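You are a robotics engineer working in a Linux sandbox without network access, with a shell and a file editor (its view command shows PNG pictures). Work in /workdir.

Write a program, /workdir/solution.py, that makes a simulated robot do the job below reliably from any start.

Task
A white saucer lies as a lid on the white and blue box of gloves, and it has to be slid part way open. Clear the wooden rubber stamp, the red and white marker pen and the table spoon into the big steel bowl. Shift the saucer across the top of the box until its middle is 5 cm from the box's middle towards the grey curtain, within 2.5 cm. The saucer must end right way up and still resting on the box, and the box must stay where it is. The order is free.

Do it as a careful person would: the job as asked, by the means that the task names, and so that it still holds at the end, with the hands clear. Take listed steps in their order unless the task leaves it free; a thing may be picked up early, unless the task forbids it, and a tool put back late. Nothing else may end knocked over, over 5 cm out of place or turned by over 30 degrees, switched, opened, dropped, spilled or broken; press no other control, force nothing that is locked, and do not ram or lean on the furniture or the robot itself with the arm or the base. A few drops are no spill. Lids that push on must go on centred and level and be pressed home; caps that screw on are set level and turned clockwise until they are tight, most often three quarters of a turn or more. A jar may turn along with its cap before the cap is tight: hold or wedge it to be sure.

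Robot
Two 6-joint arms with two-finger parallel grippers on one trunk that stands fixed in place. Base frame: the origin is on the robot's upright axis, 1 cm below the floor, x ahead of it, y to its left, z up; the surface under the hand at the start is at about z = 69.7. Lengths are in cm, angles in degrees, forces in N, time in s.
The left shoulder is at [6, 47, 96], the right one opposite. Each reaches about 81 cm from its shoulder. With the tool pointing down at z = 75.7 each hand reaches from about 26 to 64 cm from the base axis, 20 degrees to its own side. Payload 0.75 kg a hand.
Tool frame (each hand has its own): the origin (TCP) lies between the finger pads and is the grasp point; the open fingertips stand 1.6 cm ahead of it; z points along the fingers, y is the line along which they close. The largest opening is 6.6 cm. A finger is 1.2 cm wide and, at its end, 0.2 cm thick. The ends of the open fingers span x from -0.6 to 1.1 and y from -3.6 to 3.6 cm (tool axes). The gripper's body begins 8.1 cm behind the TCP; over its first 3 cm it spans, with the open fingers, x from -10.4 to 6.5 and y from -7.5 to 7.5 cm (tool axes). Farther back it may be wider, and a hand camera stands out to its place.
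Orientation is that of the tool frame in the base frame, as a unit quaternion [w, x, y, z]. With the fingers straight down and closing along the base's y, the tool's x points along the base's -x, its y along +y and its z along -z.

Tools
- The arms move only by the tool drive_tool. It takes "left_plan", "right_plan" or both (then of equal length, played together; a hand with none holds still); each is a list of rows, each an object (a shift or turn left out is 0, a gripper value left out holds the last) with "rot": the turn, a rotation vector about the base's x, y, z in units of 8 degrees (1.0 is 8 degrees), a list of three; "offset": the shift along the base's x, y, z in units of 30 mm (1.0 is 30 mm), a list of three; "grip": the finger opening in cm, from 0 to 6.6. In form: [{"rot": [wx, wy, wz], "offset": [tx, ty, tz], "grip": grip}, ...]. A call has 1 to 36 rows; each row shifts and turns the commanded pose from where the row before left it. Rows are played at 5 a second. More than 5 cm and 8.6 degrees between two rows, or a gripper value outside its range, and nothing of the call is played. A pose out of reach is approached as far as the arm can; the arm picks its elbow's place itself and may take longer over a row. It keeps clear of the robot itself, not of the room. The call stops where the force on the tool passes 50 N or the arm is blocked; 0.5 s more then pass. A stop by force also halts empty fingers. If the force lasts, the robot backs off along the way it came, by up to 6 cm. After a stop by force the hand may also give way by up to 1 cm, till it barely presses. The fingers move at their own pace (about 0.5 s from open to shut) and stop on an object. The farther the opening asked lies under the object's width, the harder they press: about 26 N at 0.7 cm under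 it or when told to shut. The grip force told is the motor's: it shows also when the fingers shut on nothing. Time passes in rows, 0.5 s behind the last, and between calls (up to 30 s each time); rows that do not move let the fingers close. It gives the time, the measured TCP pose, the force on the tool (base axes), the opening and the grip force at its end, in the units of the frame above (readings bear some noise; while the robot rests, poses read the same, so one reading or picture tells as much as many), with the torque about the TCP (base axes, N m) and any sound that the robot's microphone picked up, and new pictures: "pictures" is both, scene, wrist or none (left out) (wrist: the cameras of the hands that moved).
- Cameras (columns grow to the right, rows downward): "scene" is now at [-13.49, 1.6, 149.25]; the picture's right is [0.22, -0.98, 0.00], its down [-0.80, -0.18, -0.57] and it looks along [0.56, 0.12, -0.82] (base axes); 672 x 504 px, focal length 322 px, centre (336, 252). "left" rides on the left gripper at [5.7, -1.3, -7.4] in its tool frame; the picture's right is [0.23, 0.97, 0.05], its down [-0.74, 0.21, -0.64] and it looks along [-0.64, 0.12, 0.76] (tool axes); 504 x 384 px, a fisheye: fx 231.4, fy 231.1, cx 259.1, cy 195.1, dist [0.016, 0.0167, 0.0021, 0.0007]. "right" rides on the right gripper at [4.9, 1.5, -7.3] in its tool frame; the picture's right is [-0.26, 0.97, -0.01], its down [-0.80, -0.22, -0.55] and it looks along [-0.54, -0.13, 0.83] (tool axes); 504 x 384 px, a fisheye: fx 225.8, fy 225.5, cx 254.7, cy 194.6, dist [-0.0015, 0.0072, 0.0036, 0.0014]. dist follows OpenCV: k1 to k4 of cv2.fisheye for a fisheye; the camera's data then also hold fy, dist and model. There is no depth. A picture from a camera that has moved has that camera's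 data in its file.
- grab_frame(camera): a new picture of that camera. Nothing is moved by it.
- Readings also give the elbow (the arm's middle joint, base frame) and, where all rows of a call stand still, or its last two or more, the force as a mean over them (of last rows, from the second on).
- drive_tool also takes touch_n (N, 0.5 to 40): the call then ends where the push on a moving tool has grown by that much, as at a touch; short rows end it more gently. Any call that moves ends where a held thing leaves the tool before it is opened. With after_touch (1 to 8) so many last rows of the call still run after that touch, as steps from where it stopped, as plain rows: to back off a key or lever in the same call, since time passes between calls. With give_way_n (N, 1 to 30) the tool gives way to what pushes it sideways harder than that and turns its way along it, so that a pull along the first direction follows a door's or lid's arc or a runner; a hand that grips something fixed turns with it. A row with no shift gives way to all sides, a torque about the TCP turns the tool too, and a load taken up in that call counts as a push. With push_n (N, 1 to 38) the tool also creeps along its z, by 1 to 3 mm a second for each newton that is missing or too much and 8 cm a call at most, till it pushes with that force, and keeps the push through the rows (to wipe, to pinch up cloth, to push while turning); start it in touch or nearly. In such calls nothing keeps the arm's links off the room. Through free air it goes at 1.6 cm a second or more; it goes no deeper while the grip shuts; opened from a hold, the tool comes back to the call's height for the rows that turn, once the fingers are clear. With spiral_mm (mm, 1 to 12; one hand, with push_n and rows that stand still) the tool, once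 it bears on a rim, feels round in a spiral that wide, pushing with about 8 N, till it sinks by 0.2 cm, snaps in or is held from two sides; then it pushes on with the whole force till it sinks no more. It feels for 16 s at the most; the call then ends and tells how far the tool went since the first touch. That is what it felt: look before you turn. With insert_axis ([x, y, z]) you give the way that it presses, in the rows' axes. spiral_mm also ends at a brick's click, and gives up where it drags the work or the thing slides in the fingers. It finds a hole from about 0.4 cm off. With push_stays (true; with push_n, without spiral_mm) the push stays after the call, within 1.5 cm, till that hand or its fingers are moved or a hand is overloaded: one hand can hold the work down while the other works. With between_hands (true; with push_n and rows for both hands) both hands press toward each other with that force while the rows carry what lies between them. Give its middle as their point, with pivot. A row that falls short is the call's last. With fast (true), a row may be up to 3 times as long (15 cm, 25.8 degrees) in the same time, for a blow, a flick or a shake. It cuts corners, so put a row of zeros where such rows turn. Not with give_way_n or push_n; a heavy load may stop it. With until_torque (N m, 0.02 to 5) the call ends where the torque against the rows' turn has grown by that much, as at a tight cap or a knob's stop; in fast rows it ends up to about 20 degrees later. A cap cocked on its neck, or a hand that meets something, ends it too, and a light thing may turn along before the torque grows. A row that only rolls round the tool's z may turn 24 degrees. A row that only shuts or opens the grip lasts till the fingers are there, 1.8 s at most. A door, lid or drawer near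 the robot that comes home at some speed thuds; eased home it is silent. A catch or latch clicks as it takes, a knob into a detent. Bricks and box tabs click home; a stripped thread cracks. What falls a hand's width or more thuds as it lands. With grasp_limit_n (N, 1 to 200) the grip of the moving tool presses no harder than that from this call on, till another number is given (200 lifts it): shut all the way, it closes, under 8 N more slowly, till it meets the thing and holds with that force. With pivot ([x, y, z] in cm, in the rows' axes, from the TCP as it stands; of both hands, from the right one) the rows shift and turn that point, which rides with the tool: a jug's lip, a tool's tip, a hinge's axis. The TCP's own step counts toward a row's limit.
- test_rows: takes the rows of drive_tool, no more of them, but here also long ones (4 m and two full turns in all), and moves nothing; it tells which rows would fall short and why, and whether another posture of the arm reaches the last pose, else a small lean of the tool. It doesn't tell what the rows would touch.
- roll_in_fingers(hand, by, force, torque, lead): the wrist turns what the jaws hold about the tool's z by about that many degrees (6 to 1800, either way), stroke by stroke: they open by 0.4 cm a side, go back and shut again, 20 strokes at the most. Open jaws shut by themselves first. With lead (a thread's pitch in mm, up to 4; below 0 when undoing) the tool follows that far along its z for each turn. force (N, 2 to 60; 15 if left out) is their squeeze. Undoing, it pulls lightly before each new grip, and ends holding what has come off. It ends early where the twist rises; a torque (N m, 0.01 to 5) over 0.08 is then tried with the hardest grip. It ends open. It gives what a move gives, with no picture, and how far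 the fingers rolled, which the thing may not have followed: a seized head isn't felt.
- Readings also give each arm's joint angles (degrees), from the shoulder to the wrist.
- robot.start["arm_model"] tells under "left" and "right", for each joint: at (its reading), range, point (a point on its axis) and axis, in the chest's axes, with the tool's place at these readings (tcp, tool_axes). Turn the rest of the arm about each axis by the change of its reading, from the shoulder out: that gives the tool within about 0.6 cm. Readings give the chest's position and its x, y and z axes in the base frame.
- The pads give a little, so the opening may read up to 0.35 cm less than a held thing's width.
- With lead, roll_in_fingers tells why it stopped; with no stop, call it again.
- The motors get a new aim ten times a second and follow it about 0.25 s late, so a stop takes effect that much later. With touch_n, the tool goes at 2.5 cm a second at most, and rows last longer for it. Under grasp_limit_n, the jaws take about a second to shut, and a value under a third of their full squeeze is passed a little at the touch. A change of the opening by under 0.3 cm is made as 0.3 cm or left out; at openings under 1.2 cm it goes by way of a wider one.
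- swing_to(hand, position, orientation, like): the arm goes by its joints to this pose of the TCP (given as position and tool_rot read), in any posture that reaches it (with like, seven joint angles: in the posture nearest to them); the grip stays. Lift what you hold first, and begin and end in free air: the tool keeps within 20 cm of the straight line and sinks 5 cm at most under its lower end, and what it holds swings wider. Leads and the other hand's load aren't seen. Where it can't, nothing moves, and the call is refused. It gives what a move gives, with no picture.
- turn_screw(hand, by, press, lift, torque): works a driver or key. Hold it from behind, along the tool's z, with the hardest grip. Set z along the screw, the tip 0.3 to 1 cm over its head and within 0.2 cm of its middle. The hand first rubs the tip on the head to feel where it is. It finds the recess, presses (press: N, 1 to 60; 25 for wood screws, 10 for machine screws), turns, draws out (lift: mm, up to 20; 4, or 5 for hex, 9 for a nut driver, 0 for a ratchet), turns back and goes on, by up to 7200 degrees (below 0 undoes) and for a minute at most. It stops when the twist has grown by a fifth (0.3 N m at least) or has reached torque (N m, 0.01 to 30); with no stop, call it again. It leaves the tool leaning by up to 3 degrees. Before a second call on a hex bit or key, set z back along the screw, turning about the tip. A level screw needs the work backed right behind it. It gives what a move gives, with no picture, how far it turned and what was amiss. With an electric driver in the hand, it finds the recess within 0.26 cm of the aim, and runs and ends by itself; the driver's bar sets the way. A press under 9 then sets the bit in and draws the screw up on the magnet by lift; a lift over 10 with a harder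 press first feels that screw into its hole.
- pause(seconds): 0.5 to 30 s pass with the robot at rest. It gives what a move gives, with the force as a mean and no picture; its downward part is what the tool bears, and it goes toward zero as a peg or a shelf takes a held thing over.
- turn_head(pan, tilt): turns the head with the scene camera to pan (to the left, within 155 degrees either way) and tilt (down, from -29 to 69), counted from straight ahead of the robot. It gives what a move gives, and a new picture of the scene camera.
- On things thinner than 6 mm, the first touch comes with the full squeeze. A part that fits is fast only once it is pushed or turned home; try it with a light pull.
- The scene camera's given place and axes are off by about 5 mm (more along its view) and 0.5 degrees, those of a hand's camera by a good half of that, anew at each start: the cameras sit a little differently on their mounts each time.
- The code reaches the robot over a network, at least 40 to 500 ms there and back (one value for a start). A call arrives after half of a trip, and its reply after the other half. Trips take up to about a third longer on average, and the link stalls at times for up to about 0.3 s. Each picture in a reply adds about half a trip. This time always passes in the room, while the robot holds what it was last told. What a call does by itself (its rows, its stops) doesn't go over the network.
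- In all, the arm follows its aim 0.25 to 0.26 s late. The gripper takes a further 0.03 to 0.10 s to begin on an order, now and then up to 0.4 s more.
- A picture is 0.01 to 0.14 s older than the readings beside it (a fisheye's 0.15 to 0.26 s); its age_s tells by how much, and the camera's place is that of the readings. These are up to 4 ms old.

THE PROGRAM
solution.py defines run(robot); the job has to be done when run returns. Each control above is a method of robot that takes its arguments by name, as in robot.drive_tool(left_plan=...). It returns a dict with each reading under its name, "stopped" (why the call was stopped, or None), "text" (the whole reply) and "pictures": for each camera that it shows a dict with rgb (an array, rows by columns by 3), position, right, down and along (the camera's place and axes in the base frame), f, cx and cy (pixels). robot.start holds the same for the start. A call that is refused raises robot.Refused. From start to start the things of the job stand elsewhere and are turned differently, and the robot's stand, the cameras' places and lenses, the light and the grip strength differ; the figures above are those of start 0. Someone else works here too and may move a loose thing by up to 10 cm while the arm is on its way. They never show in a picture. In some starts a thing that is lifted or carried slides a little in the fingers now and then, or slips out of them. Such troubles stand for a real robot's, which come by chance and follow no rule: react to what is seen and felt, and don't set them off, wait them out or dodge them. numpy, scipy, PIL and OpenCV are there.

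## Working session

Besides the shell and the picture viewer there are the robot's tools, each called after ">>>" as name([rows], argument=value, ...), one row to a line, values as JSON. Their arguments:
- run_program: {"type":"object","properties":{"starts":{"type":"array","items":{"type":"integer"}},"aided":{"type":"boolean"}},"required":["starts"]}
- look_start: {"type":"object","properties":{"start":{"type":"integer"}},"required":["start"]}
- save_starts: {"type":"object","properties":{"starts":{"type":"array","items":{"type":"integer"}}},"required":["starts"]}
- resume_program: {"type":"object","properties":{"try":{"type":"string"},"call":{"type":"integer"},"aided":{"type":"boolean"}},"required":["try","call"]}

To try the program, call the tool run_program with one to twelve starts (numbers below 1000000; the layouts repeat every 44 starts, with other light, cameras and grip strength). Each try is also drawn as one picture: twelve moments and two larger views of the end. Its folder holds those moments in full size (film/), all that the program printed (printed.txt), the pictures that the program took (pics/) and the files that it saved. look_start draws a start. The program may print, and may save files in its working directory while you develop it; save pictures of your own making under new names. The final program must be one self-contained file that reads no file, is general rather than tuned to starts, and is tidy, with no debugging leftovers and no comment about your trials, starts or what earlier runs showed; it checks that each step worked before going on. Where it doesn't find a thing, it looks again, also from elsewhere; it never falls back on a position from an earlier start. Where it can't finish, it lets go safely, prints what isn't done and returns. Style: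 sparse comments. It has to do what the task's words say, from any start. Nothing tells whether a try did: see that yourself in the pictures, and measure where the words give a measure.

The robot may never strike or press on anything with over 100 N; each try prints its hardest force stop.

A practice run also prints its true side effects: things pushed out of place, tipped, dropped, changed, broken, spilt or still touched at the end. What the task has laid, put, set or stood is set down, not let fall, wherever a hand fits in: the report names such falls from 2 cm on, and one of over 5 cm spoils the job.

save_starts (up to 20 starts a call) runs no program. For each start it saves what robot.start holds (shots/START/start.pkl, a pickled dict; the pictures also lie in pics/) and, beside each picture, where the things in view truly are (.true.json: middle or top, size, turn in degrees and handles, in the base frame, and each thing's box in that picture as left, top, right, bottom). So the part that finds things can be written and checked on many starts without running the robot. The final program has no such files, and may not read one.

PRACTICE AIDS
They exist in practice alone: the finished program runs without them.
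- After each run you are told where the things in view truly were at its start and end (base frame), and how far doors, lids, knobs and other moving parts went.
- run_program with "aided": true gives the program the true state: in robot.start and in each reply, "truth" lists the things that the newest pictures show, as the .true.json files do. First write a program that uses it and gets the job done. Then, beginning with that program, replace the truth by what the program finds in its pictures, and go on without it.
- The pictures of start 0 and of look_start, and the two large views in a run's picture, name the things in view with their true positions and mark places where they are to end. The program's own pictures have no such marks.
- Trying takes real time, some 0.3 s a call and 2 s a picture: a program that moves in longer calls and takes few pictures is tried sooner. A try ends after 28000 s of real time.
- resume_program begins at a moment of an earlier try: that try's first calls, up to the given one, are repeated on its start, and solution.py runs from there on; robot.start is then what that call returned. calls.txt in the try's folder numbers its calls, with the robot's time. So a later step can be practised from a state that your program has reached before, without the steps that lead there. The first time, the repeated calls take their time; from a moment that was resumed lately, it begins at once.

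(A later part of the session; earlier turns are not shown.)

```bash
cd /workdir/dev && cat p3_job.py
```

```text
# ---------------------------------------------------------------- the job

@dataclass
class Handling:
    width: float  # where it is held
    opening: float  # added to the width on the way in
    along: tuple  # least, best and greatest place for the fingers along its axis
    height: float  # of the fingertips over the surface that it rests on
    balls: np.ndarray  # its body as rows of (x, y, z, radius)


def balls(xs, z, radius, y=0.0):
    return np.stack(np.broadcast_arrays(np.asarray(xs, float), y, z, radius), -1)


HANDLING = {
    'marker': Handling(1.7, 1.2, (-4.5, 0, 4.5), 0, balls(np.linspace(-5.8, 5.8, 9), 0.85, 0.85)),
    'spoon': Handling(0.7, 1.5, (-5, -2.5, -1), 0,
                      np.r_[balls([-8.7, -6, -3, 0, 3, 8.6], [0.3, 0.4, 0.8, 1.2, 1.4, 0.9], 0.3),
                            balls([6], 0.9, 0.9), balls([6, 6], 1.0, 0.3, [-1.5, 1.5])]),
    'stamp': Handling(2.9, 3.0, (0, 0, 0), KNOB_H - 1.7,
                      np.r_[balls([0, 0], [KNOB_H, 3.4], [KNOB_R, 0.9]),
                            balls([-2.1, 0, 2.1], 0.9, 0.9, 0.6), balls([-2.1, 0, 2.1], 0.9, 0.9, -0.6)]),
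    'fallen stamp': Handling(1.6, 3.2, (0, 0, 0), 0,
                             np.r_[balls([2.25, -0.3], 1.45, [KNOB_R, 0.9]), balls([-2.5] * 3, 1.4, 1.4, [-1.6, 0, 1.6])]),
}
FORMS = {'stamp': ('stamp', 'fallen stamp'), 'marker': ('marker',), 'spoon': ('spoon',)}

# The gripper behind its fingers: rail, hand camera, bracket and wrist.
BODY = np.array([(x, y, z) for x in (-2.2, 2.2) for y in (-7.5, -4, 4, 7.5) for z in (-8.5, -11)]
                + [(6.5, y, z) for y in (-2, 2) for z in (-6.6, -9)]
                + [(x, y, z) for x in (-7, -11) for y in (-2.5, 2.5) for z in (-9.5, -14)]
                + [(x, y, z) for x, y in oval(3.2, 6) for z in (-14, -18, -22)])
TRUNK_FRONT, TRUNK_TOP = 18.5, 82.5
PARK = {'left': np.array([27, 42, 108, 0, 0, 0.0]), 'right': np.array([27, -42, 108, 0, 0, 0.0])}
WORK_CENTRE, WORK_REACH = np.array([45.0, 0.0]), (26, 36)
SLIDE = 5.0
SURE = 0.55


def optimum(cost, low, high):
    """Minimise a cost that takes many candidates at once, by ever narrower sampling."""
    random = np.random.default_rng(0)
    low, high = np.array(low, float), np.array(high, float)
    trials = random.uniform(low, high, (2500, len(low)))
    for spread in (0.1, 0.06, 0.04, 0.02, 0.01):
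        kept = trials[np.argsort(cost(trials))[:40]]
        moved = np.repeat(kept, 15, 0) + spread * (high - low) * random.normal(size=(600, len(low)))
        trials = np.r_[kept, np.clip(moved, low, high)]
    costs = cost(trials)
    return trials[costs.argmin()], costs.min()


def lack(value, wanted):
    return np.maximum(wanted - value, 0) ** 2


def corner_distance(*outside):
    outside = np.stack(np.broadcast_arrays(*outside), -1)
    return norm(outside.clip(0)) + outside.max(-1).clip(None, 0)


def posed(xy, z, yaw, lean_along, lean_across):
    """Poses whose lean is given along and across their own heading."""
    along, across = heading(yaw), heading(yaw + 90)
    return np.stack(np.broadcast_arrays(*xy.T, z, yaw, *(lean_along * along + lean_across * across)), -1)


class Job:
    def __init__(self, robot):
        self.robot, self.reply = robot, robot.start
        self.left, self.right = Hand(self, 'left'), Hand(self, 'right')
        self.table, self.scale = None, 1.0
        self.scene_shift = np.zeros(3)
        self.seen = {}
        self.load = None
        self.felt_top = {}

    # ------------------------------------------------------------ where things are

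    @property
    def box_top(self):
        return self.table + BOX[2] * self.scale

    def scene(self):
        return View(self.robot.grab_frame(camera='scene')['pictures']['scene'], self.scene_shift)

    def on_box(self, xy, margin=0.0):
        box = self.seen['box']
        return (np.abs(turned(xy - box.xy, -box.yaw)) < BOX[:2] * self.scale / 2 + margin).all(-1)

    def near(self, name, xy, radius):
        return norm(xy - self.seen[name].xy) < radius * self.scale

    def in_bowl(self, thing):
        return self.near('bowl', thing.xy, 7.5) and thing.z > self.table

    def update(self, view, name, reach, turn=0):
        found = view.find(self.seen[name], self.scale, reach, turn)
        if found.match >= SURE:
            self.seen[name] = found
        note('update', found)
        return found.match >= SURE

    def apparent_scale(self, view, thing, scale):
        scales = scale * (1 + span(0.1, 0.004))
        found = view.scan(thing.model, thing.xy, 2.0, 0.1, [(thing.z, s, 0) for s in scales])
        scores = np.array([f.score for f in found])
        return np.average(scales, weights=lack(scores.max() - scores, 0.06)), best_of(found)

    def first_look(self):
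        """Find the saucer, and the scale that things have per cm below the head camera."""
        z = self.right.shoulder[2] - 20
        for pan, tilt in ((0, 55), (-12, 48), (12, 60)):
            self.reply = self.robot.turn_head(pan=pan, tilt=tilt)
            view = View(self.reply['pictures']['scene'])
            scales = np.arange(0.8, 1.3, 0.025)
            bowls = view.scan('bowl', WORK_CENTRE, WORK_REACH, 0.4, [(z - BOX[2] * s, s, 0) for s in scales])
            scale, bowl = self.apparent_scale(view, best_of(bowls), scales[np.argmax([b.score for b in bowls])])
            box = view.find(Sighting('box', WORK_CENTRE, bowl.z), scale, WORK_REACH, 30)
            saucer = view.find(Sighting('saucer', box.xy, z), scale, 8)
            note('first', scale, bowl, box, saucer)
            if min(bowl.match, saucer.match, box.match + 0.1) >= SURE:
                return view, saucer, scale / (view.position[2] - z)
        raise Trouble('the bowl, the box and the saucer are not all in view')

    def survey(self):
        """Measure the workplace: the saucer's size in the hand's camera tells how far off it is."""
        for hand in (self.left, self.right):
            hand.follow(hand.pose + UP * max(0, PARK[hand.side][2] - hand.pose[2]), PARK[hand.side])
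        scene, first, scale_per_cm = self.first_look()
        eye, hand = scene.position, self.right
        saucer = first
        for height, reach, depths in ((22, 11, span(11, 0.4)), (13, 3, span(2, 0.07))):
            hand.follow(posed(saucer.xy + [4, 0], hand.pose[2], 0, 0, 0), posed(saucer.xy + [4, 0], saucer.z + height, 0, 0, 0))
            trials = [(z, scale_per_cm * (eye[2] - z), 0) for z in saucer.z + depths]
            found = hand.view().scan('saucer', saucer.xy, reach, reach / 40, trials)
            saucer = best_of(found)
            note('range', saucer)
            if saucer.match < SURE:
                raise Trouble("the hand's camera does not show the saucer")
            saucer.z = np.average([f.z for f in found], weights=[lack(saucer.score - f.score, 0.06) for f in found])
        self.scale = scale_per_cm * (eye[2] - saucer.z)
        self.table = saucer.z - BOX[2] * self.scale
        from_head = eye[:2] + (first.xy - eye[:2]) * (eye[2] - saucer.z) / (eye[2] - first.z)
        self.scene_shift[:2] = 0.7 * (saucer.xy - from_head)
        scene.position = eye + self.scene_shift
        self.seen = {'saucer': scene.find(saucer, self.scale, 3),
                     'box': scene.find(Sighting('box', saucer.xy, self.table), self.scale, 8, 30),
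                     'bowl': scene.find(Sighting('bowl', WORK_CENTRE, self.table), self.scale, WORK_REACH),
                     'tub': scene.find(Sighting('tub', saucer.xy + [8, -24], self.table), self.scale, (20, 12))}
        note('survey', self.scale, self.table, self.scene_shift, *self.seen.values())

    def search(self, view, name, centre, reach):
        """The best sighting of a loose thing on any surface that could bear it."""
        def on_saucer(xy):
            return self.near('saucer', xy, 4)

        def on_table(xy):
            return ~(self.on_box(xy) | self.near('bowl', xy, 6) | self.near('tub', xy, TUB_FOOT_R))

        surfaces = [(self.table, on_table), (self.box_top, lambda xy: self.on_box(xy, 1) & ~on_saucer(xy)),
                    (self.box_top + (0.6 if name == 'stamp' else 1.3) * self.scale, on_saucer)]
        if name != 'spoon':
            surfaces.append((self.table + (0.4 if name == 'stamp' else 2.2), lambda xy: self.near('bowl', xy, 6)))
        grid = centre + np.stack(np.meshgrid(*(span(r, 0.5) for r in np.broadcast_to(reach, 2))), -1)
        found = []
        for z, allowed in surfaces:
            area = grid[allowed(grid)]
            for form in FORMS[name] if len(area) else ():
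                guess = Sighting(form, (area.min(0) + area.max(0)) / 2, z)
                found.append(view.find(guess, self.scale, np.ptp(area, axis=0) / 2, 90 if form == 'stamp' else 180, allowed))
        note('search', *found)
        found = [f for f in found if f.match >= SURE]
        return best_of(found) if found else None

    def look_around(self):
        self.park()
        view = self.scene()
        self.update(view, 'bowl', 14)
        self.update(view, 'box', 12, 20)
        self.update(view, 'saucer', 12)
        return view

    def locate(self, name):
        """Look for a thing with the head camera, then with the hands' cameras all over the table."""
        self.seen.pop(name, None)
        found = self.search(self.look_around(), name, WORK_CENTRE, WORK_REACH)
        spots = [(self.right, (x, y)) for x, y in ((28, -22), (28, -4), (45, -6), (60, -8))]
        spots += [(self.left, (x, y)) for x, y in ((28, 14), (58, 12))]
        for hand, spot in spots:
            if found:
                break
            self.travel(hand, hand.unwound(posed(np.add(spot, (8, 0)), self.table + 24, 0, 0, 0)))
            found = self.search(hand.view(), name, np.array(spot), 16)
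        if not found:
            raise Trouble('it is nowhere to be seen')
        self.seen[name] = found
        return found

    # ------------------------------------------------------------ keeping clear

    def distance(self, points, skip=()):
        """From points to the nearest obstacle other than the table."""
        xy, s = points[..., :2], self.scale
        z = points[..., 2] - self.table
        far = [corner_distance(points[..., 0] - TRUNK_FRONT, points[..., 2] - TRUNK_TOP)]
        for name, thing in self.seen.items():
            if name in skip:
                continue
            r = norm(xy - thing.xy)
            if name == 'box':
                side = np.abs(turned(xy - thing.xy, -thing.yaw)) - BOX[:2] * s / 2
                far.append(corner_distance(side[..., 0], side[..., 1], z - BOX[2] * s))
            elif name == 'saucer':
                far.append(corner_distance(r - SAUCER_R * s, np.abs(z - (BOX[2] + SAUCER_H - 0.5) * s) - 0.5))
            elif name == 'tub':
                far.append(corner_distance(r - np.interp(z / s, [0, TUB_H], [TUB_FOOT_R, TUB_R]) * s, z - (TUB_H + 1) * s))
            elif name == 'bowl':
                wall = 0.8 * (r - np.interp(z / s, BOWL_H, BOWL_R) * s)
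                far.append(corner_distance(-wall if 'inside' in skip else wall, z - BOWL_H[-1] * s))
            else:
                body = HANDLING[thing.model].balls * s
                far += [norm(points - centre) - radius for centre, radius in zip(thing.points(body), body[:, 3])]
        return np.min(far, 0)

    def crowding(self, hand, poses):
        """A cost for how near the gripper's body and the forearm come to anything, and for overstretching."""
        body = placed(poses, BODY)
        far = np.minimum(self.distance(body, ('bowl',)), body[..., 2] - self.table)
        outside = self.distance(body, self.seen.keys() - {'bowl'})
        inside = self.distance(body, self.seen.keys() - {'bowl'} | {'inside'})
        far = np.minimum(far, np.where(self.near('bowl', poses[..., None, :2], 9), np.maximum(inside, outside), outside))
        far = np.minimum(far.min(-1), self.distance(hand.forearm(poses)).min(-1) - 3)
        return (lack(far, 2.5) + 4 * lack(far, 1.0) + 3 * lack(REACH - hand.stretch(poses), 1.3)
                + 0.05 * lack(-np.abs(hand.roll(poses)), -135))

    def finger_room(self, poses, opening, skip=()):
        return self.distance(placed(poses, np.r_[finger(opening, 1), finger(opening, -1)]), skip).min(-1)

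    def load_room(self, poses, skip=()):
        return (self.distance(placed(poses, self.load[:, :3]), skip) - self.load[:, 3]).min(-1)

    def travel(self, hand, goal):
        """Go up, across and down to a pose, no higher than the obstacles demand."""
        other = self.left if hand is self.right else self.right
        if norm(other.pose - PARK[other.side]) > 8 and hand.held_width is None and goal is not PARK[hand.side]:
            self.travel(other, PARK[other.side])
        routes = []
        for z in max(hand.pose[2], goal[2]) + np.arange(0, 24, 2.0):
            start, end = hand.pose + UP * (z - hand.pose[2]), goal + UP * (z - goal[2])
            for via in (None, (30, -10), (30, 5), (40, -3)):
                middle = [] if via is None else [np.r_[via, (start[2:] + end[2:]) / 2]]
                routes.append([start, *middle, end, goal])

        def cost(route):
            poses = hand.path(route, 2.0)
            room = self.finger_room(poses, hand.opening)
            if hand.held_width:
                room = np.minimum(room, self.load_room(poses))
            return (self.crowding(hand, poses) - 3 * lack(REACH - hand.stretch(poses), 1.3) + lack(room, 3) + 0.15).sum()

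        hand.follow(*min(routes, key=cost))

    def park(self):
        for hand in (self.left, self.right):
            if norm(hand.pose - PARK[hand.side]) > 8:
                self.travel(hand, PARK[hand.side])

    def lower(self, hand, way, distance, beyond):
        """Move along a way until something is felt about where it is expected; give how far short that was."""
        end = hand.tip + way * distance
        for force in (5, 7, 9):
            before = (end - hand.tip) @ way
            touched = hand.nudge(way * (before + beyond), pace=0.25, touch=force)
            short = (end - hand.tip) @ way
            note('lower', touched, short, hand.reading('contact_force'))
            if not touched or (force > 5 and before - short < 0.12):
                break
        return short

    # ------------------------------------------------------------ picking up

    def grasp_pose(self, thing, choice):
        along, turn, lean_along, lean_across = np.moveaxis(choice, -1, 0)
        how = HANDLING[thing.model]
        turn = turn if thing.model == 'stamp' else 180 * np.round(turn / 180)
        xy = thing.xy + np.multiply.outer(along * self.scale, heading(thing.yaw))
        lower_corner = ((how.width * self.scale + how.opening) / 2 * np.abs(heading(lean_across)[1])
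                        + 0.6 * np.abs(heading(lean_along)[1]))
        z = thing.z + (how.height * self.scale or lower_corner)
        if thing.model == 'stamp':
            return backed(posed(xy, thing.z + KNOB_H * self.scale, thing.yaw + turn, lean_along, lean_across), -1.7)
        return posed(xy, z, thing.yaw + turn, lean_along, lean_across)

    def grasp_cost(self, hand, name, thing, choices):
        how = HANDLING[thing.model]
        poses = self.grasp_pose(thing, choices)
        below = [n for n, top in (('box', self.table + 3), ('saucer', self.box_top + 0.2)) if thing.z > top]
        room = self.finger_room(poses, how.width * self.scale + how.opening, (name, *below))
        across = 12 if thing.model == 'stamp' else 7
        return (self.crowding(hand, poses) + 0.5 * self.crowding(hand, hand.within_reach(backed(poses, 5), REACH - 1.3))
                + 6 * lack(room, 0.6) + 0.08 * (choices[:, 0] - how.along[1]) ** 2
                + (choices[:, 2] / 14) ** 2 + (choices[:, 3] / across) ** 2
                + 0.5 * (thing.model == 'spoon') * (np.abs(choices[:, 1]) > 90))

    def plan_grasp(self, name):
        """Choose a hand and a grasp; the left hand is preferred, as it reaches into the bowl."""
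        thing = self.seen[name]
        least, _, greatest = HANDLING[thing.model].along
        plans = []
        for hand, detour in ((self.left, 0), (self.right, 2.5)):
            choice, cost = optimum(lambda c: self.grasp_cost(hand, name, thing, c), (least, -180, -35, -30), (greatest, 180, 35, 30))
            plans.append((cost + detour + 30 * (hand is self.right and name == self.handed), hand, choice))
            note('plan', hand.side, choice, cost)
        return min(plans, key=lambda plan: plan[0])[1:]

    def aim(self, hand, name, choice):
        """Bring the open fingers over a thing by the hand's camera; None if the thing has been moved."""
        thing = self.seen[name]
        grasp = hand.unwound(self.grasp_pose(thing, choice))
        self.travel(hand, backed(grasp, 13))
        view = hand.view()
        found = view.find(thing, self.scale, 3.5, 20)
        note('far', found)
        if found.match < SURE + 0.1:
            found = self.search(view, name, thing.xy, 13)
            if not found:
                raise Trouble('it is no longer there')
            if found.model != thing.model or norm(found.xy - thing.xy) > 3.5 or abs(wrap(found.yaw - thing.yaw)) > 20:
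                self.seen[name] = found
                return None
            found.yaw = thing.yaw + wrap(found.yaw - thing.yaw)
        hover = 4.5 if thing.model == 'stamp' else 3.0 + 3.3 * abs(heading(choice[3])[1]) + (thing.model == 'fallen stamp')
        for attempt in range(4):
            hand.settle(backed(hand.unwound(self.grasp_pose(found, choice)), hover))
            last, found = found, hand.view().find(found, self.scale, 2.4, 10)
            note('near', found, hand.tip)
            if found.match < SURE:
                raise Trouble('it is no longer there')
            off = np.abs(turned(found.xy - last.xy, -grasp[3]))
            if off[0] < 1.0 and off[1] < 0.6 and abs(found.yaw - last.yaw) < 6:
                break
        return found, hover

    def pick(self, name):
        for _ in range(3):
            hand, choice = self.plan_grasp(name)
            aimed = self.aim(hand, name, choice)
            if aimed:
                break
        else:
            raise Trouble('it does not stay in one place')
        thing, hover = aimed
        how = HANDLING[thing.model]
        width = how.width * self.scale
        grasp = hand.unwound(self.grasp_pose(thing, choice))
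        way = tool_axes(grasp)[:, 2]
        hand.grip(width + how.opening)
        hand.settle(backed(grasp, hover - 0.4), 0.25)
        hand.settle(backed(grasp, 1.7))
        if how.height:
            hand.settle(grasp, 0.25)
        else:
            short = self.lower(hand, way, (grasp[:3] - hand.tip) @ way, 1.2)
            note('down', short, hand.tip - grasp[:3], grasp)
            if short > 1.3:
                raise Trouble('the fingers met something on the way down')
        hand.grip(0)
        note('grip', hand.opening, hand.reading('finger_force'), hand.tip - grasp[:3])
        if hand.opening < 0.2 * width:
            raise Trouble('the fingers closed on nothing')
        hand.held_width = hand.opening
        body = how.balls * self.scale
        self.load = np.c_[(thing.points(body) - grasp[:3]) @ tool_axes(grasp) + TIP, body[:, 3]]
        del self.seen[name]
        hand.follow(hand.pose + 5 * UP, pace=1.0)
        note('lifted', hand.opening)
        hand.view()
        return hand, choice[2:]

    # ------------------------------------------------------------ putting down

    def resting(self, poses, floor):
        """The poses at the height at which the load meets a floor, given as a function of xy."""
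        points = placed(poses, self.load[:, :3])
        rise = floor(points[..., :2]) + self.load[:, 3] - points[..., 2]
        return poses + UP * rise.max(-1)[..., None]

    def let_go(self, hand):
        hand.held_width = None
        hand.drive([{'grip': float(min(OPEN, hand.opening + gap))} for gap in (0.4, 0.8, 1.2, 1.6, 1.6)])
        hand.follow(backed(hand.pose, 6), pace=1.0)

    def put_on_table(self, hand, lean):
        """Set the load down on free table where both hands reach."""
        def pose(c):
            return self.resting(posed(c[..., :2], 0, c[..., 2], *lean), lambda xy: self.table)

        def cost(c):
            poses = pose(c)
            retakes = []
            for turn in (0, 180):
                retake = self.left.within_reach(poses * [1, 1, 1, 1, 0, 0] + [0, 0, 0, turn, 0, 0], REACH - 2)
                retakes.append(self.crowding(self.left, retake) + (norm(retake[:, 4:]) / 8) ** 2)
            edge = placed(poses, self.load[:, :3])[..., 0].min(-1) - TRUNK_FRONT
            room = np.minimum(self.load_room(poses), self.finger_room(poses, OPEN))
            return (self.crowding(hand, poses) + np.min(retakes, 0) + lack(room, 2.5) + 0.03 * lack(room, 7)
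                    + lack(edge, 3.5) + 0.03 * lack(edge, 10) + 1e-4 * (hand.roll(poses) - hand.roll(hand.pose)) ** 2 / 9)

        spot, total = optimum(cost, (22, -18, -180), (46, 16, 180))
        goal = hand.unwound(pose(spot))
        note('relay', goal, total)
        self.travel(hand, goal + 5 * UP)
        hand.settle(goal + 2.5 * UP, 0.5)
        self.lower(hand, -UP[:3], hand.tip[2] - goal[2], 1.5)
        self.let_go(hand)
        hand.grip(OPEN)

    def put_in_bowl(self, hand, name, lean):
        def pose(c):
            bowl = self.seen['bowl']
            poses = posed(bowl.xy + c[..., :2], 0, *np.moveaxis(c[..., 2:], -1, 0))
            return self.resting(poses, lambda xy: self.table + self.scale * np.interp(
                (norm(xy - bowl.xy) + 0.3) / self.scale, BOWL_R, BOWL_H))

        def cost(c):
            poses = pose(c)
            height = placed(poses, self.load[:, :3])[..., 2].mean(-1) - self.table
            tilt = norm(c[:, 3:] - lean) / (3 if name == 'stamp' else 15)
            room = np.minimum(self.load_room(poses, ('bowl',)), self.finger_room(poses, hand.opening + 1.6, ('bowl',)))
            return (self.crowding(hand, poses) + 1.5 * height + tilt ** 2 + 3 * lack(room, 1.0)
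                    + 0.3 * (name == 'stamp') * norm(c[:, :2]) ** 2 + 1e-5 * (hand.roll(poses) - hand.roll(hand.pose)) ** 2)

        rim = self.table + BOWL_H[-1] * self.scale
        hang = (self.load[:, 2] + self.load[:, 3]).max() - TIP[2]
        for _ in range(3):
            choice, total = optimum(cost, (-8, -8, -180, -30, -30), (8, 8, 180, 30, 30))
            goal = hand.unwound(pose(choice))
            note('bowl plan', choice, total, goal)
            self.travel(hand, np.r_[self.seen['bowl'].xy + 3 * heading(goal[3]), rim + max(10, hang + 3), goal[3:]])
            bowl = hand.view().find(self.seen['bowl'], self.scale, 14)
            note('bowl far', bowl)
            if bowl.match < SURE - 0.1:
                bowl = self.scene().find(self.seen['bowl'], self.scale, 14)
                if bowl.match < SURE - 0.1:
                    raise Trouble('the bowl is not in view')
            if norm(bowl.xy - self.seen['bowl'].xy) < 4:
                break
            self.move_bowl(bowl)
        shift = bowl.xy - self.seen['bowl'].xy
        hand.settle(np.r_[goal[:2] + shift, max(rim, goal[2] + 4), goal[3:]], 0.5)
        close = hand.view().find(bowl, self.scale, 3)
        note('bowl near', close)
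        if close.match >= SURE - 0.1:
            shift = close.xy - self.seen['bowl'].xy
        goal[:2] += shift
        hand.settle(goal + 3.5 * UP, 0.3)
        self.lower(hand, -UP[:3], hand.tip[2] - goal[2], 1.0 if name == 'stamp' else 0)
        hand.view()
        self.let_go(hand)
        hand.follow(hand.pose + UP * max(0, rim + 4 - hand.pose[2]))
        hand.grip(OPEN)
        hand.view()

    def move_bowl(self, bowl):
        for name in FORMS:
            if name in self.seen and self.in_bowl(self.seen[name]):
                self.seen[name] = replace(self.seen[name], xy=self.seen[name].xy + bowl.xy - self.seen['bowl'].xy)
        self.seen['bowl'] = bowl

    def recover(self):
        """After a mishap: set down what is held, and get the hands up and open."""
        for hand in (self.left, self.right):
            try:
                if norm(hand.pose - PARK[hand.side]) > 8:
                    hand.follow(hand.pose + UP * max(2, self.table + 18 * self.scale - hand.pose[2]), pace=1.5)
                if hand.held_width:
                    self.put_on_table(hand, (0, 0))
                elif hand.opening < OPEN - 0.2:
                    hand.grip(OPEN)
            except (Trouble, self.robot.Refused) as trouble:
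                print(f'{hand.side} hand, while backing off: {trouble}')

    def clear(self, name):
        self.handed = None
        for _ in range(7):
            try:
                if self.in_bowl(self.locate(name)):
                    return True
                hand, lean = self.pick(name)
                self.handed = name if hand is self.right else None
                if hand is self.right:
                    self.put_on_table(hand, lean)
                else:
                    self.put_in_bowl(hand, name, lean)
                    if name == 'spoon':
                        return True
            except (Trouble, self.robot.Refused) as trouble:
                print(f'{name}: {trouble}')
                self.handed = None
                self.recover()
        return False

    # ------------------------------------------------------------ the saucer

    def saucer_way(self):
        """From the saucer to its place: along the box, away from the robot, towards the curtain."""
        view = self.look_around()
        box = self.seen['box']
        return box.xy + SLIDE * heading(wrap(box.yaw, 180)) - self.seen['saucer'].xy

    def push_saucer(self, way):
        """Push the rim with both open fingers, which keeps the saucer on its line."""
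        saucer, opening, height = self.seen['saucer'], 5.0, 0.7
        ahead = way / norm(way)
        contact = np.sqrt((SAUCER_R * self.scale) ** 2 - (opening / 2 + 0.1) ** 2) + 0.85

        def pose(c, centre, gone):
            turn, lean_along, lean_across = np.moveaxis(c, -1, 0)
            poses = posed(centre + ahead * (gone - contact), self.box_top + SAUCER_H * self.scale,
                          bearing(ahead) + 180 * np.round(turn / 180), lean_along, lean_across)
            return backed(poses, height - SAUCER_H * self.scale)

        def cost(hand, c):
            start, end = pose(c, saucer.xy, -1.2), pose(c, saucer.xy, norm(way))
            back = -start[:, 4:] @ ahead
            return self.crowding(hand, start) + self.crowding(hand, end) + ((back - 8) / 12) ** 2 + (c[:, 2] / 4) ** 2

        plans = [(hand, *optimum(lambda c: cost(hand, c), (-180, -35, -15), (180, 35, 15))) for hand in (self.right, self.left)]
        hand, choice, total = min(plans, key=lambda plan: plan[2])
        note('push plan', hand.side, choice, total, way)
        self.travel(hand, hand.unwound(pose(choice, saucer.xy, -1.2)) + 9 * UP)
        hand.settle(hand.unwound(pose(choice, saucer.xy, -1.2)) + 4 * UP, 0.4)
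        close = hand.view().find(saucer, self.scale, 3)
        note('saucer near', close)
        if close.match < SURE - 0.1:
            raise Trouble('the saucer is no longer there')
        start = hand.unwound(pose(choice, close.xy, -1.2))
        hand.grip(opening)
        hand.settle(start + 1.5 * UP, 0.3)
        if self.on_box(pose(choice, saucer.xy, -1.2)[:2], -1.0):
            self.felt_top[hand] = self.lower(hand, -UP[:3], hand.tip[2] - self.box_top, 1.2)
            hand.nudge(3.5 * UP[:3])
            if abs(self.felt_top[hand]) > 1.2:
                del self.felt_top[hand]
                raise Trouble("the box's top was not felt where it should be")
        rise = self.felt_top.get(hand, 0) * UP
        hand.settle(start + rise + 0.5 * UP, 0.3)
        hand.settle(start + rise, 0.2)
        for gone in np.linspace(-1.2, norm(way), int(np.ceil(norm(way) + 1.2) / 0.8) + 1)[1:]:
            step = (pose(choice, close.xy, gone) + rise)[:3] - hand.tip
            hand.nudge(step * [1, 1, 0.6], pace=0.4)
            note('push', gone, (pose(choice, close.xy, gone) + rise)[:3] - hand.tip, hand.reading('contact_force'))
        hand.nudge(np.r_[-1.5 * ahead, 1.5], pace=0.7)
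        hand.nudge(7 * UP[:3])
        hand.grip(OPEN)

    def slide_saucer(self):
        for attempt in range(5):
            try:
                way = self.saucer_way()
                note('way', way)
                if norm(way) < 1.0 + 0.25 * attempt:
                    return True
                self.push_saucer(way)
            except (Trouble, self.robot.Refused) as trouble:
                print(f'saucer: {trouble}')
                self.recover()
        return False


def run(robot):
    job = Job(robot)
    job.survey()
    left = [name for name in FORMS if not job.clear(name)]
    done = job.slide_saucer()
    job.park()
    print('not cleared:', left, 'saucer', done)
```

>>> run_program(starts=[0], aided=true)

```text
start 0: the program ran to its end; ended at 484 s after 199 calls; force stops 0; side effects: none; picture: runs/005_start0/film.png
truly, at the start (base frame, cm): rubber stamp middle [37.7, -10.1, 80.3], turned 1.0 degrees; mixing bowl top [40.8, 14.9, 70.1], turned -9.0 degrees; marker pen middle [45.8, -9.3, 76.8], turned 91.0 degrees; spoon middle [29.5, -10.0, 76.8], turned -84.0 degrees; saucer middle [37.7, -9.4, 76.8], turned 1.0 degrees; box of nitrile gloves middle [37.7, -9.4, 72.8], turned 1.0 degrees; steel mixing bowl middle [40.8, 14.9, 75.6], turned -9.0 degrees; mixed cracker bag middle [46.3, -26.7, 87.7], turned -109.0 degrees; mixed cracker bag middle [50.4, -26.7, 88.2], turned -171.0 degrees; mixed cracker bag middle [44.6, -33.1, 85.5], turned -76.0 degrees; mixed cracker bag middle [50.3, -32.2, 87.8], turned -93.0 degrees; mixed cracker bag middle [50.3, -35.4, 88.6], turned 155.0 degrees; mixed cracker bag middle [45.6, -27.3, 82.2], turned -122.0 degrees; mixed cracker bag middle [52.9, -22.4, 85.6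], turned -166.0 degrees; mixed cracker bag middle [47.3, -29.6, 83.0], turned -78.0 degrees; mixed cracker bag middle [50.9, -31.7, 85.8], turned 153.0 degrees
truly, at the end (base frame, cm): rubber stamp middle [44.2, 16.6, 73.8], turned 10.0 degrees; mixing bowl top [44.7, 14.3, 70.1], turned -2.0 degrees; marker pen middle [43.3, 13.5, 71.9], turned 157.0 degrees; spoon middle [35.3, 1.4, 70.6], turned -15.0 degrees; saucer middle [42.9, -10.5, 76.8], turned -5.0 degrees; box of nitrile gloves middle [38.2, -10.7, 72.8], turned 4.0 degrees; mixed cracker bag middle [44.6, -33.1, 85.5], turned -76.0 degrees; mixed cracker bag middle [50.3, -35.4, 88.6], turned 155.0 degrees; mixed cracker bag middle [50.3, -32.2, 87.8], turned -93.0 degrees; mixed cracker bag middle [46.3, -26.7, 87.7], turned -109.0 degrees; mixed cracker bag middle [49.0, -38.8, 84.3], turned -40.0 degrees; mixed cracker bag middle [50.9, -31.7, 85.8], turned 153.0 degrees; mixed cracker bag middle [50.4, -26.7, 88.2], turned -171.0 degrees; mixed cracker bag middle [47.3, -29.6, 83.0], turned -78.0 degrees; mixed cracker bag middle [55.2, -39.8, 86.8], turned 61.0 degrees; mixed cracker bag middle [55.0, -34.2, 87.5], turned 4.0 degrees
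truly, parts that move: sealer arm turns from -22 (shut) to 0 (open) degrees: -22 at the start, -22 to -22 on the way, -22 at the end; sealer timer dial turns from -120 (shut) to 120 (open) degrees: -85.7 at the start, -85.7 to -85.7 on the way, -85.7 at the end
spoon: it is no longer there
spoon: it does not stay in one place
spoon: it does not stay in one place
spoon: it does not stay in one place
spoon: it does not stay in one place
spoon: it does not stay in one place
spoon: it does not stay in one place
not cleared: ['spoon'] saucer True
```

```bash
cd /workdir/runs/005_start0 && ls . pics film | head -120 | tr '\n' ' '; cut -c1-260 notes.txt | head -150
```

```text
.: calls.txt film film.png log.pkl notes.txt pics printed.txt solution.py  film: 00_0s.png 01_31s.png 02_54s.png 03_82s.png 04_116s.png 05_154s.png 06_180s.png 07_247s.png 08_308s.png 09_387s.png 10_446s.png 11_484s.png  pics: 000_left.json 000_left.png 000_right.json 000_right.png 000_scene.json 000_scene.png 004_scene.json 004_scene.png 007_right.json 007_right.png 009_right.json 009_right.png 012_scene.json 012_scene.png 015_left.json 015_left.png 018_left.json 018_left.png 029_left.json 029_left.png 031_left.json 031_left.png 035_left.json 035_left.png 041_left.json 041_left.png 047_left.json 047_left.png 050_scene.json 050_scene.png 051_scene.json 051_scene.png 054_right.json 054_right.png 057_right.json 057_right.png 062_right.json 062_right.png 071_right.json 071_right.png 084_scene.json 084_scene.png 089_left.json 089_left.png 093_left.json 093_left.png 106_left.json 106_left.png 109_left.json 109_left.png 112_left.json 112_left.png 117_left.json 117_left.png 122_left.json 122_left.png 126_scene.json 126_scene.png 127_scene.json 127_scene.png 129_left.json 129_left.png 133_left.json 133_left.png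 139_left.json 139_left.png 143_scene.json 143_scene.png 145_left.json 145_left.png 148_left.json 148_left.png 150_left.json 150_left.png 154_scene.json 154_scene.png 156_left.json 156_left.png 159_left.json 159_left.png 161_left.json 161_left.png 165_scene.json 165_scene.png 167_left.json 167_left.png 170_left.json 170_left.png 172_left.json 172_left.png 176_scene.json 176_scene.png 178_left.json 178_left.png 181_left.json 3 first 1.01 <bowl 41.2,15.2 z69.7 y0 s0.91 m0.83> <box 38.2,-9.2 z69.7 y0 s0.72 m0.72> <saucer 38.1,-9.1 z76.0 y0 s0.91 m0.91>
5 range <saucer 37.3,-8.9 z74.4 y0 s0.74 m0.74>
7 range <saucer 37.4,-9.0 z75.2 y0 s0.84 m0.84>
7 survey 1.02 68.92 [-0.86  0.15  0.  ] <saucer 37.8,-9.1 z75.3 y0 s0.91 m0.91> <box 37.9,-9.2 z68.9 y-1 s0.72 m0.72> <bowl 40.9,15.5 z68.9 y0 s0.92 m0.83> <tub 54.0,-31.2 z68.9 y0 s0.86 m0.86>
9 update <bowl 40.9,15.5 z68.9 y0 s0.92 m0.83>
9 update <box 37.8,-9.1 z68.9 y0 s0.72 m0.72>
9 update <saucer 37.8,-9.1 z75.3 y0 s0.90 m0.90>
9 search <stamp 69.5,2.0 z68.9 y-89 s0.46 m0.38> <fallen stamp 70.8,3.6 z68.9 y-130 s0.44 m0.42> <stamp 32.7,-9.2 z75.3 y-13 s0.64 m0.53> <fallen stamp 43.4,-10.3 z75.3 y-179 s0.45 m0.43> <stamp 37.4,-9.8 z75.9 y-4 s0.94 m0.78> <fallen stamp 39.4,-9.7 z75.9 y-
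9 plan left [  0.   -57.82 -19.67  -0.28] 2.02
9 plan right [  0.   -10.83  -0.01   0.  ] 0.00
11 far <stamp 38.1,-10.2 z75.9 y-7 s0.85 m0.71>
14 near <stamp 37.8,-10.3 z75.9 y-6 s0.82 m0.68> [37.69 -9.46 84.86]
21 grip 2.56 25.60 [ 0.01 -0.03 -0.14]
22 lifted 2.56
23 bowl plan [  0.24  -0.32 -50.63 -19.57  -0.31] 3.48 [ 41.1   15.14  73.78 -50.63 -12.65  14.94]
25 bowl far <bowl 42.2,15.5 z68.9 y0 s0.59 m0.63>
28 bowl near <bowl 40.7,13.8 z68.9 y0 s0.50 m0.39>
31 lower True 1.44 [1.0, -1.5, -2.5]
32 lower True 1.45 [0.2, -0.7, -1.2]
40 update <bowl 40.9,15.4 z68.9 y0 s0.92 m0.83>
40 update <box 37.9,-9.2 z68.9 y-1 s0.71 m0.71>
40 update <saucer 37.8,-9.1 z75.3 y0 s0.93 m0.93>
40 search <stamp 69.4,3.4 z68.9 y81 s0.47 m0.39> <fallen stamp 47.0,15.7 z68.9 y90 s0.50 m0.48> <stamp 27.4,-14.4 z75.3 y25 s0.26 m0.22> <fallen stamp 28.4,-15.9 z75.3 y79 s0.27 m0.25> <stamp 40.8,-11.8 z75.9 y-70 s0.16 m0.14> <fallen stamp 39.8,-11.2 z75.9 y1
41 update <bowl 40.9,15.5 z68.9 y0 s0.91 m0.83>
41 update <box 37.9,-9.2 z68.9 y0 s0.72 m0.72>
41 update <saucer 37.8,-9.1 z75.3 y0 s0.92 m0.92>
41 search <marker 51.4,-10.6 z68.9 y91 s0.66 m0.66> <marker 46.0,-9.2 z75.3 y91 s0.77 m0.77> <marker 38.4,-7.2 z76.6 y-171 s0.42 m0.42> <marker 42.5,20.1 z71.1 y-142 s0.34 m0.34>
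41 plan left [   1.96 -167.02  -27.98   -3.3 ] 8.50
41 plan right [  4.31 140.39  -1.21   1.35] 1.68
43 far <marker 45.4,-9.3 z75.3 y89 s0.90 m0.90>
46 near <marker 45.4,-10.8 z75.3 y89 s0.83 m0.83> [45.58 -4.91 78.41]
50 near <marker 45.4,-10.7 z75.3 y89 s0.81 m0.81> [45.6  -6.27 77.66]
54 lower True 0.73 [-10.4, -9.5, 0.0]
55 lower True 0.69 [14.9, 16.1, 1.9]
55 down 0.69 [0.42 0.24 0.68] [ 45.43  -6.33  75.37 -91.     1.38   1.19]
56 grip 1.80 25.90 [0.18 0.07 0.79]
57 lifted 1.80
58 relay [ 27.54   0.31  68.97 100.15  -1.12  -1.43] 8.10
62 lower True 1.31 [0.7, 1.0, -0.6]
63 lower True 1.33 [2.0, 3.7, -0.6]
68 update <bowl 40.9,15.4 z68.9 y0 s0.90 m0.82>
68 update <box 37.6,-9.2 z68.9 y0 s0.70 m0.70>
68 update <saucer 36.5,-10.2 z75.3 y0 s0.87 m0.87>
68 search <marker 25.7,3.5 z68.9 y-60 s0.62 m0.62> <marker 26.6,-3.7 z75.3 y123 s0.56 m0.56> <marker 39.9,-12.3 z76.6 y-10 s0.30 m0.30> <marker 43.1,19.8 z71.1 y-138 s0.34 m0.34>
68 plan left [  2.99 -35.31   9.47  -4.11] 3.92
68 plan right [ 3.04 12.22  9.28 -4.15] 3.93
71 far <marker 26.9,3.2 z68.9 y-63 s0.95 m0.95>
75 near <marker 26.4,2.9 z68.9 y-63 s0.79 m0.97> [28.41 -0.12 72.  ]
82 lower True 0.61 [-3.2, 8.2, -0.2]
83 lower True 0.61 [-0.3, 0.9, 0.2]
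83 down 0.61 [-0.3  -0.22  0.58] [ 27.79   0.23  69.12 -63.     0.63 -10.3 ]
84 grip 1.58 25.90 [-0.45 -0.27  0.54]
85 lifted 1.58
86 bowl plan [  -4.48   -2.21 -180.     -1.94   -5.26] 5.31 [  36.38   13.18   71.84 -180.      1.94    5.26]
88 bowl far <bowl 41.9,15.4 z68.9 y0 s0.60 m0.67>
91 bowl near <bowl 43.3,16.1 z68.9 y0 s0.51 m0.39>
93 lower True 0.37 [4.5, -4.7, -1.9]
94 lower False 0.38 [3.1, -3.1, 1.5]
103 update <bowl 41.9,15.2 z68.9 y0 s0.91 m0.83>
103 update <box 37.9,-9.0 z68.9 y0 s0.68 m0.68>
103 update <saucer 36.8,-10.1 z75.3 y0 s0.90 m0.90>
103 search <marker 34.5,14.5 z68.9 y-3 s0.44 m0.44> <marker 35.0,-4.1 z75.3 y178 s0.36 m0.36> <marker 39.9,-12.8 z76.6 y-2 s0.32 m0.32> <marker 41.3,14.0 z71.1 y-179 s0.65 m0.65>
104 update <bowl 41.9,15.2 z68.9 y0 s0.91 m0.82>
104 update <box 37.9,-9.0 z68.9 y0 s0.68 m0.68>
104 update <saucer 36.8,-10.1 z75.3 y0 s0.90 m0.90>
104 search <spoon 35.0,1.9 z68.9 y-16 s0.78 m0.76> <spoon 26.5,-11.1 z75.3 y99 s0.54 m0.53> <spoon 35.9,-7.0 z76.6 y92 s0.27 m0.27>
104 plan left [ -2.83  78.48 -11.66 -16.69] 11.02
104 plan right [ -2.83  78.48 -11.66 -16.69] 11.02
106 far <spoon 37.3,1.9 z68.9 y-15 s0.78 m0.77>
109 near <spoon 36.9,0.5 z68.9 y-22 s0.66 m0.64> [33.45  1.64 72.97]
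115 near <spoon 36.5,1.0 z68.9 y-22 s0.51 m0.50> [33.08  0.9  72.58]
115 PRINT spoon: it is no longer there
118 update <bowl 44.9,14.9 z68.9 y0 s0.93 m0.84>
118 update <box 38.2,-10.6 z68.9 y4 s0.69 m0.69>
118 update <saucer 37.0,-11.6 z75.3 y0 s0.90 m0.90>
118 search <spoon 35.2,1.8 z68.9 y-16 s0.65 m0.64> <spoon 31.3,-4.7 z75.3 y-177 s0.56 m0.55> <spoon 36.3,-15.6 z76.6 y-6 s0.24 m0.24>
118 plan left [ -5.    -1.77 -13.62  -2.84] 3.96
118 plan right [ -5.    -1.77 -13.62  -2.84] 3.96
120 far <spoon 36.4,-0.1 z68.9 y-22 s0.46 m0.45>
120 search <spoon 36.5,-0.2 z68.9 y-22 s0.48 m0.47> <spoon 33.3,-4.2 z75.3 y-183 s0.47 m0.55> <spoon 36.3,-7.7 z76.6 y-165 s0.34 m0.27>
120 plan left [ -1.39 -26.2   -0.     0.07] 3.30
120 plan right [ -1.9  -14.67   0.02   1.74] 3.16
122 far <spoon 34.2,-5.0 z75.3 y-180 s0.51 m0.51>
122 search <spoon 36.5,1.5 z68.9 y-20 s0.53 m0.59> <spoon 38.6,-4.8 z75.3 y3 s0.57 m0.72> <spoon 38.6,-8.7 z76.6 y158 s0.21 m0.19>
122 plan left [-5.   -2.85 -0.21  0.59] 4.13
122 plan right [-2.56 22.41  0.   -0.38] 3.20
124 far <spoon 37.4,-1.7 z75.3 y-22 s0.45 m0.44>
124 search <spoon 36.7,1.6 z68.9 y-21 s0.58 m0.57> <spoon 28.2,-6.6 z75.3 y88 s0.21 m0.22> <spoon 40.4,-9.3 z76.6 y109 s0.35 m0.38>
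124 PRINT spoon: it does not stay in one place
127 update <bowl 44.8,14.8 z68.9 y0 s0.91 m0.83>
127 update <box 38.2,-10.6 z68.9 y4 s0.69 m0.69>
127 update <saucer 37.0,-11.6 z75.3 y0 s0.91 m0.91>
127 search <spoon 35.0,1.9 z68.9 y-16 s0.63 m0.62> <spoon 32.7,-4.7 z75.3 y-176 s0.58 m0.57> <spoon 38.5,-13.8 z76.6 y-177 s0.27 m0.26>
127 plan left [ -5.    69.94 -13.17  -2.81] 4.04
127 plan right [ -5.    69.94 -13.17  -2.81] 4.04
129 far <spoon 36.4,-0.1 z68.9 y-22 s0.48 m0.47>
129 search <spoon 36.5,-0.2 z68.9 y-22 s0.47 m0.46> <spoon 33.1,-4.4 z75.3 y-181 s0.50 m0.59> <spoon 36.4,-9.7 z76.6 y-180 s0.35 m0.14>
129 plan left [-1.13 81.43 -0.06  0.28] 3.33
129 plan right [-2.28 70.56 -0.1   0.55] 3.20
131 far <spoon 34.0,-5.1 z75.3 y-179 s0.50 m0.50>
131 search <spoon 36.4,1.4 z68.9 y-20 s0.48 m0.53> <spoon 39.4,-4.9 z75.3 y3 s0.58 m0.80> <spoon 39.2,-13.7 z76.6 y-185 s0.18 m0.16>
131 plan left [ -5.   -76.25  -1.16   1.25] 4.75
131 plan right [-2.58  9.75 -0.   -0.55] 3.21
133 far <spoon 37.4,-1.7 z75.3 y-22 s0.43 m0.42>
133 search <spoon 36.6,1.6 z68.9 y-21 s0.61 m0.60> <spoon 28.0,-7.0 z75.3 y90 s0.23 m0.23> <spoon 39.6,-9.7 z76.6 y104 s0.35 m0.37>
133 PRINT spoon: it does not stay in one place
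136 update <bowl 44.9,14.9 z68.9 y0 s0.92 m0.84>
136 update <box 38.1,-10.6 z68.9 y4 s0.69 m0.69>
136 update <saucer 37.0,-11.6 z75.3 y0 s0.91 m0.91>
136 search <spoon 35.0,1.9 z68.9 y-16 s0.65 m0.63> <spoon 32.8,-4.7 z75.3 y-176 s0.58 m0.56> <spoon 38.5,-13.8 z76.6 y-177 s0.25 m0.24>
136 plan left [ -5.     1.48 -12.98  -2.77] 3.83
136 plan right [ -5.     1.48 -12.98  -2.77] 3.83
138 far <spoon 36.3,-0.1 z68.9 y-22 s0.47 m0.46>
138 search <spoon 36.4,-0.2 z68.9 y-22 s0.46 m0.45> <spoon 33.4,-4.1 z75.3 y-183 s0.51 m0.60> <spoon 36.4,-9.4 z76.6 y-181 s0.35 m0.15>
138 plan left [-1.31 31.42 -0.29  0.01] 3.31
138 plan right [-1.9  60.33 -0.03  1.54] 3.16
140 far <spoon 34.1,-5.1 z75.3 y-179 s0.50 m0.49>
140 search <spoon 36.4,1.5 z68.9 y-19 s0.51 m0.57> <spoon 39.5,-4.7 z75.3 y3 s0.58 m0.81> <spoon 38.9,-12.7 z76.6 y9 s0.20 m0.20>
140 plan left [-4.99 54.   -0.98  1.12] 4.66
140 plan right [-2.47 47.99  0.03 -0.53] 3.21
142 far <spoon 35.9,-1.0 z75.3 y-22 s0.53 m0.52>
142 search <spoon 36.6,1.5 z68.9 y-20 s0.56 m0.55> <spoon 33.4,-5.7 z75.3 y-180 s0.34 m0.35> <spoon 40.0,-9.4 z76.6 y106 s0.35 m0.38>
142 PRINT spoon: it does not stay in one place
145 update <bowl 44.9,14.9 z68.9 y0 s0.92 m0.84>
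145 update <box 38.1,-10.6 z68.9 y4 s0.70 m0.70>
145 update <saucer 37.0,-11.5 z75.3 y0 s0.92 m0.92>
145 search <spoon 35.1,1.9 z68.9 y-16 s0.66 m0.64> <spoon 32.8,-4.7 z75.3 y-176 s0.57 m0.56> <spoon 38.4,-13.9 z76.6 y-177 s0.29 m0.28>
145 plan left [ -5.    -7.53 -13.33  -2.83] 3.93
145 plan right [ -5.    -7.53 -13.33  -2.83] 3.93
147 far <spoon 36.3,-0.2 z68.9 y-22 s0.45 m0.44>
147 search <spoon 36.3,-0.1 z68.9 y-22 s0.43 m0.42> <spoon 32.8,-4.1 z75.3 y-183 s0.50 m0.59> <spoon 36.4,-9.5 z76.6 y-179 s0.34 m0.09>
147 plan left [-1.   60.4   4.9  -2.41] 2.29
147 plan right [-1.   60.87  4.87 -2.35] 2.29
149 far <spoon 33.0,-5.2 z75.3 y-181 s0.45 m0.45>
149 search <spoon 36.6,1.3 z68.9 y-19 s0.44 m0.50> <spoon 38.5,-5.2 z75.3 y0 s0.57 m0.76> <spoon 38.2,-8.7 z76.6 y157 s0.23 m0.22>
149 plan left [ -5.   -12.52  -0.91   0.48] 4.30
149 plan right [ -2.3  -19.67   0.    -0.51] 3.21
151 far <spoon 37.8,-1.7 z75.3 y-22 s0.44 m0.43>
151 search <spoon 36.8,1.5 z68.9 y-20 s0.69 m0.68> <spoon 42.6,-8.3 z75.3 y121 s0.33 m0.34> <spoon 39.7,-9.6 z76.6 y103 s0.34 m0.36>
151 PRINT spoon: it does not stay in one place
154 update <bowl 44.9,14.9 z68.9 y0 s0.92 m0.84>
154 update <box 38.1,-10.6 z68.9 y4 s0.69 m0.69>
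154 update <saucer 37.0,-11.5 z75.3 y0 s0.91 m0.91>
154 search <spoon 35.0,1.9 z68.9 y-16 s0.64 m0.62> <spoon 32.8,-4.7 z75.3 y-176 s0.56 m0.55> <spoon 38.5,-13.9 z76.6 y-176 s0.27 m0.26>
154 plan left [ -5.     1.48 -12.98  -2.77] 3.83
154 plan right [ -5.     1.48 -12.98  -2.77] 3.83
156 far <spoon 36.2,-0.1 z68.9 y-22 s0.45 m0.44>
156 search <spoon 36.2,-0.1 z68.9 y-23 s0.44 m0.43> <spoon 33.3,-4.1 z75.3 y-183 s0.48 m0.56> <spoon 36.3,-10.1 z76.6 y175 s0.34 m0.15>
156 plan left [-1.46 10.46 -0.14  0.1 ] 3.28
156 plan right [-1.76  9.72 -0.01  1.45] 3.18
```

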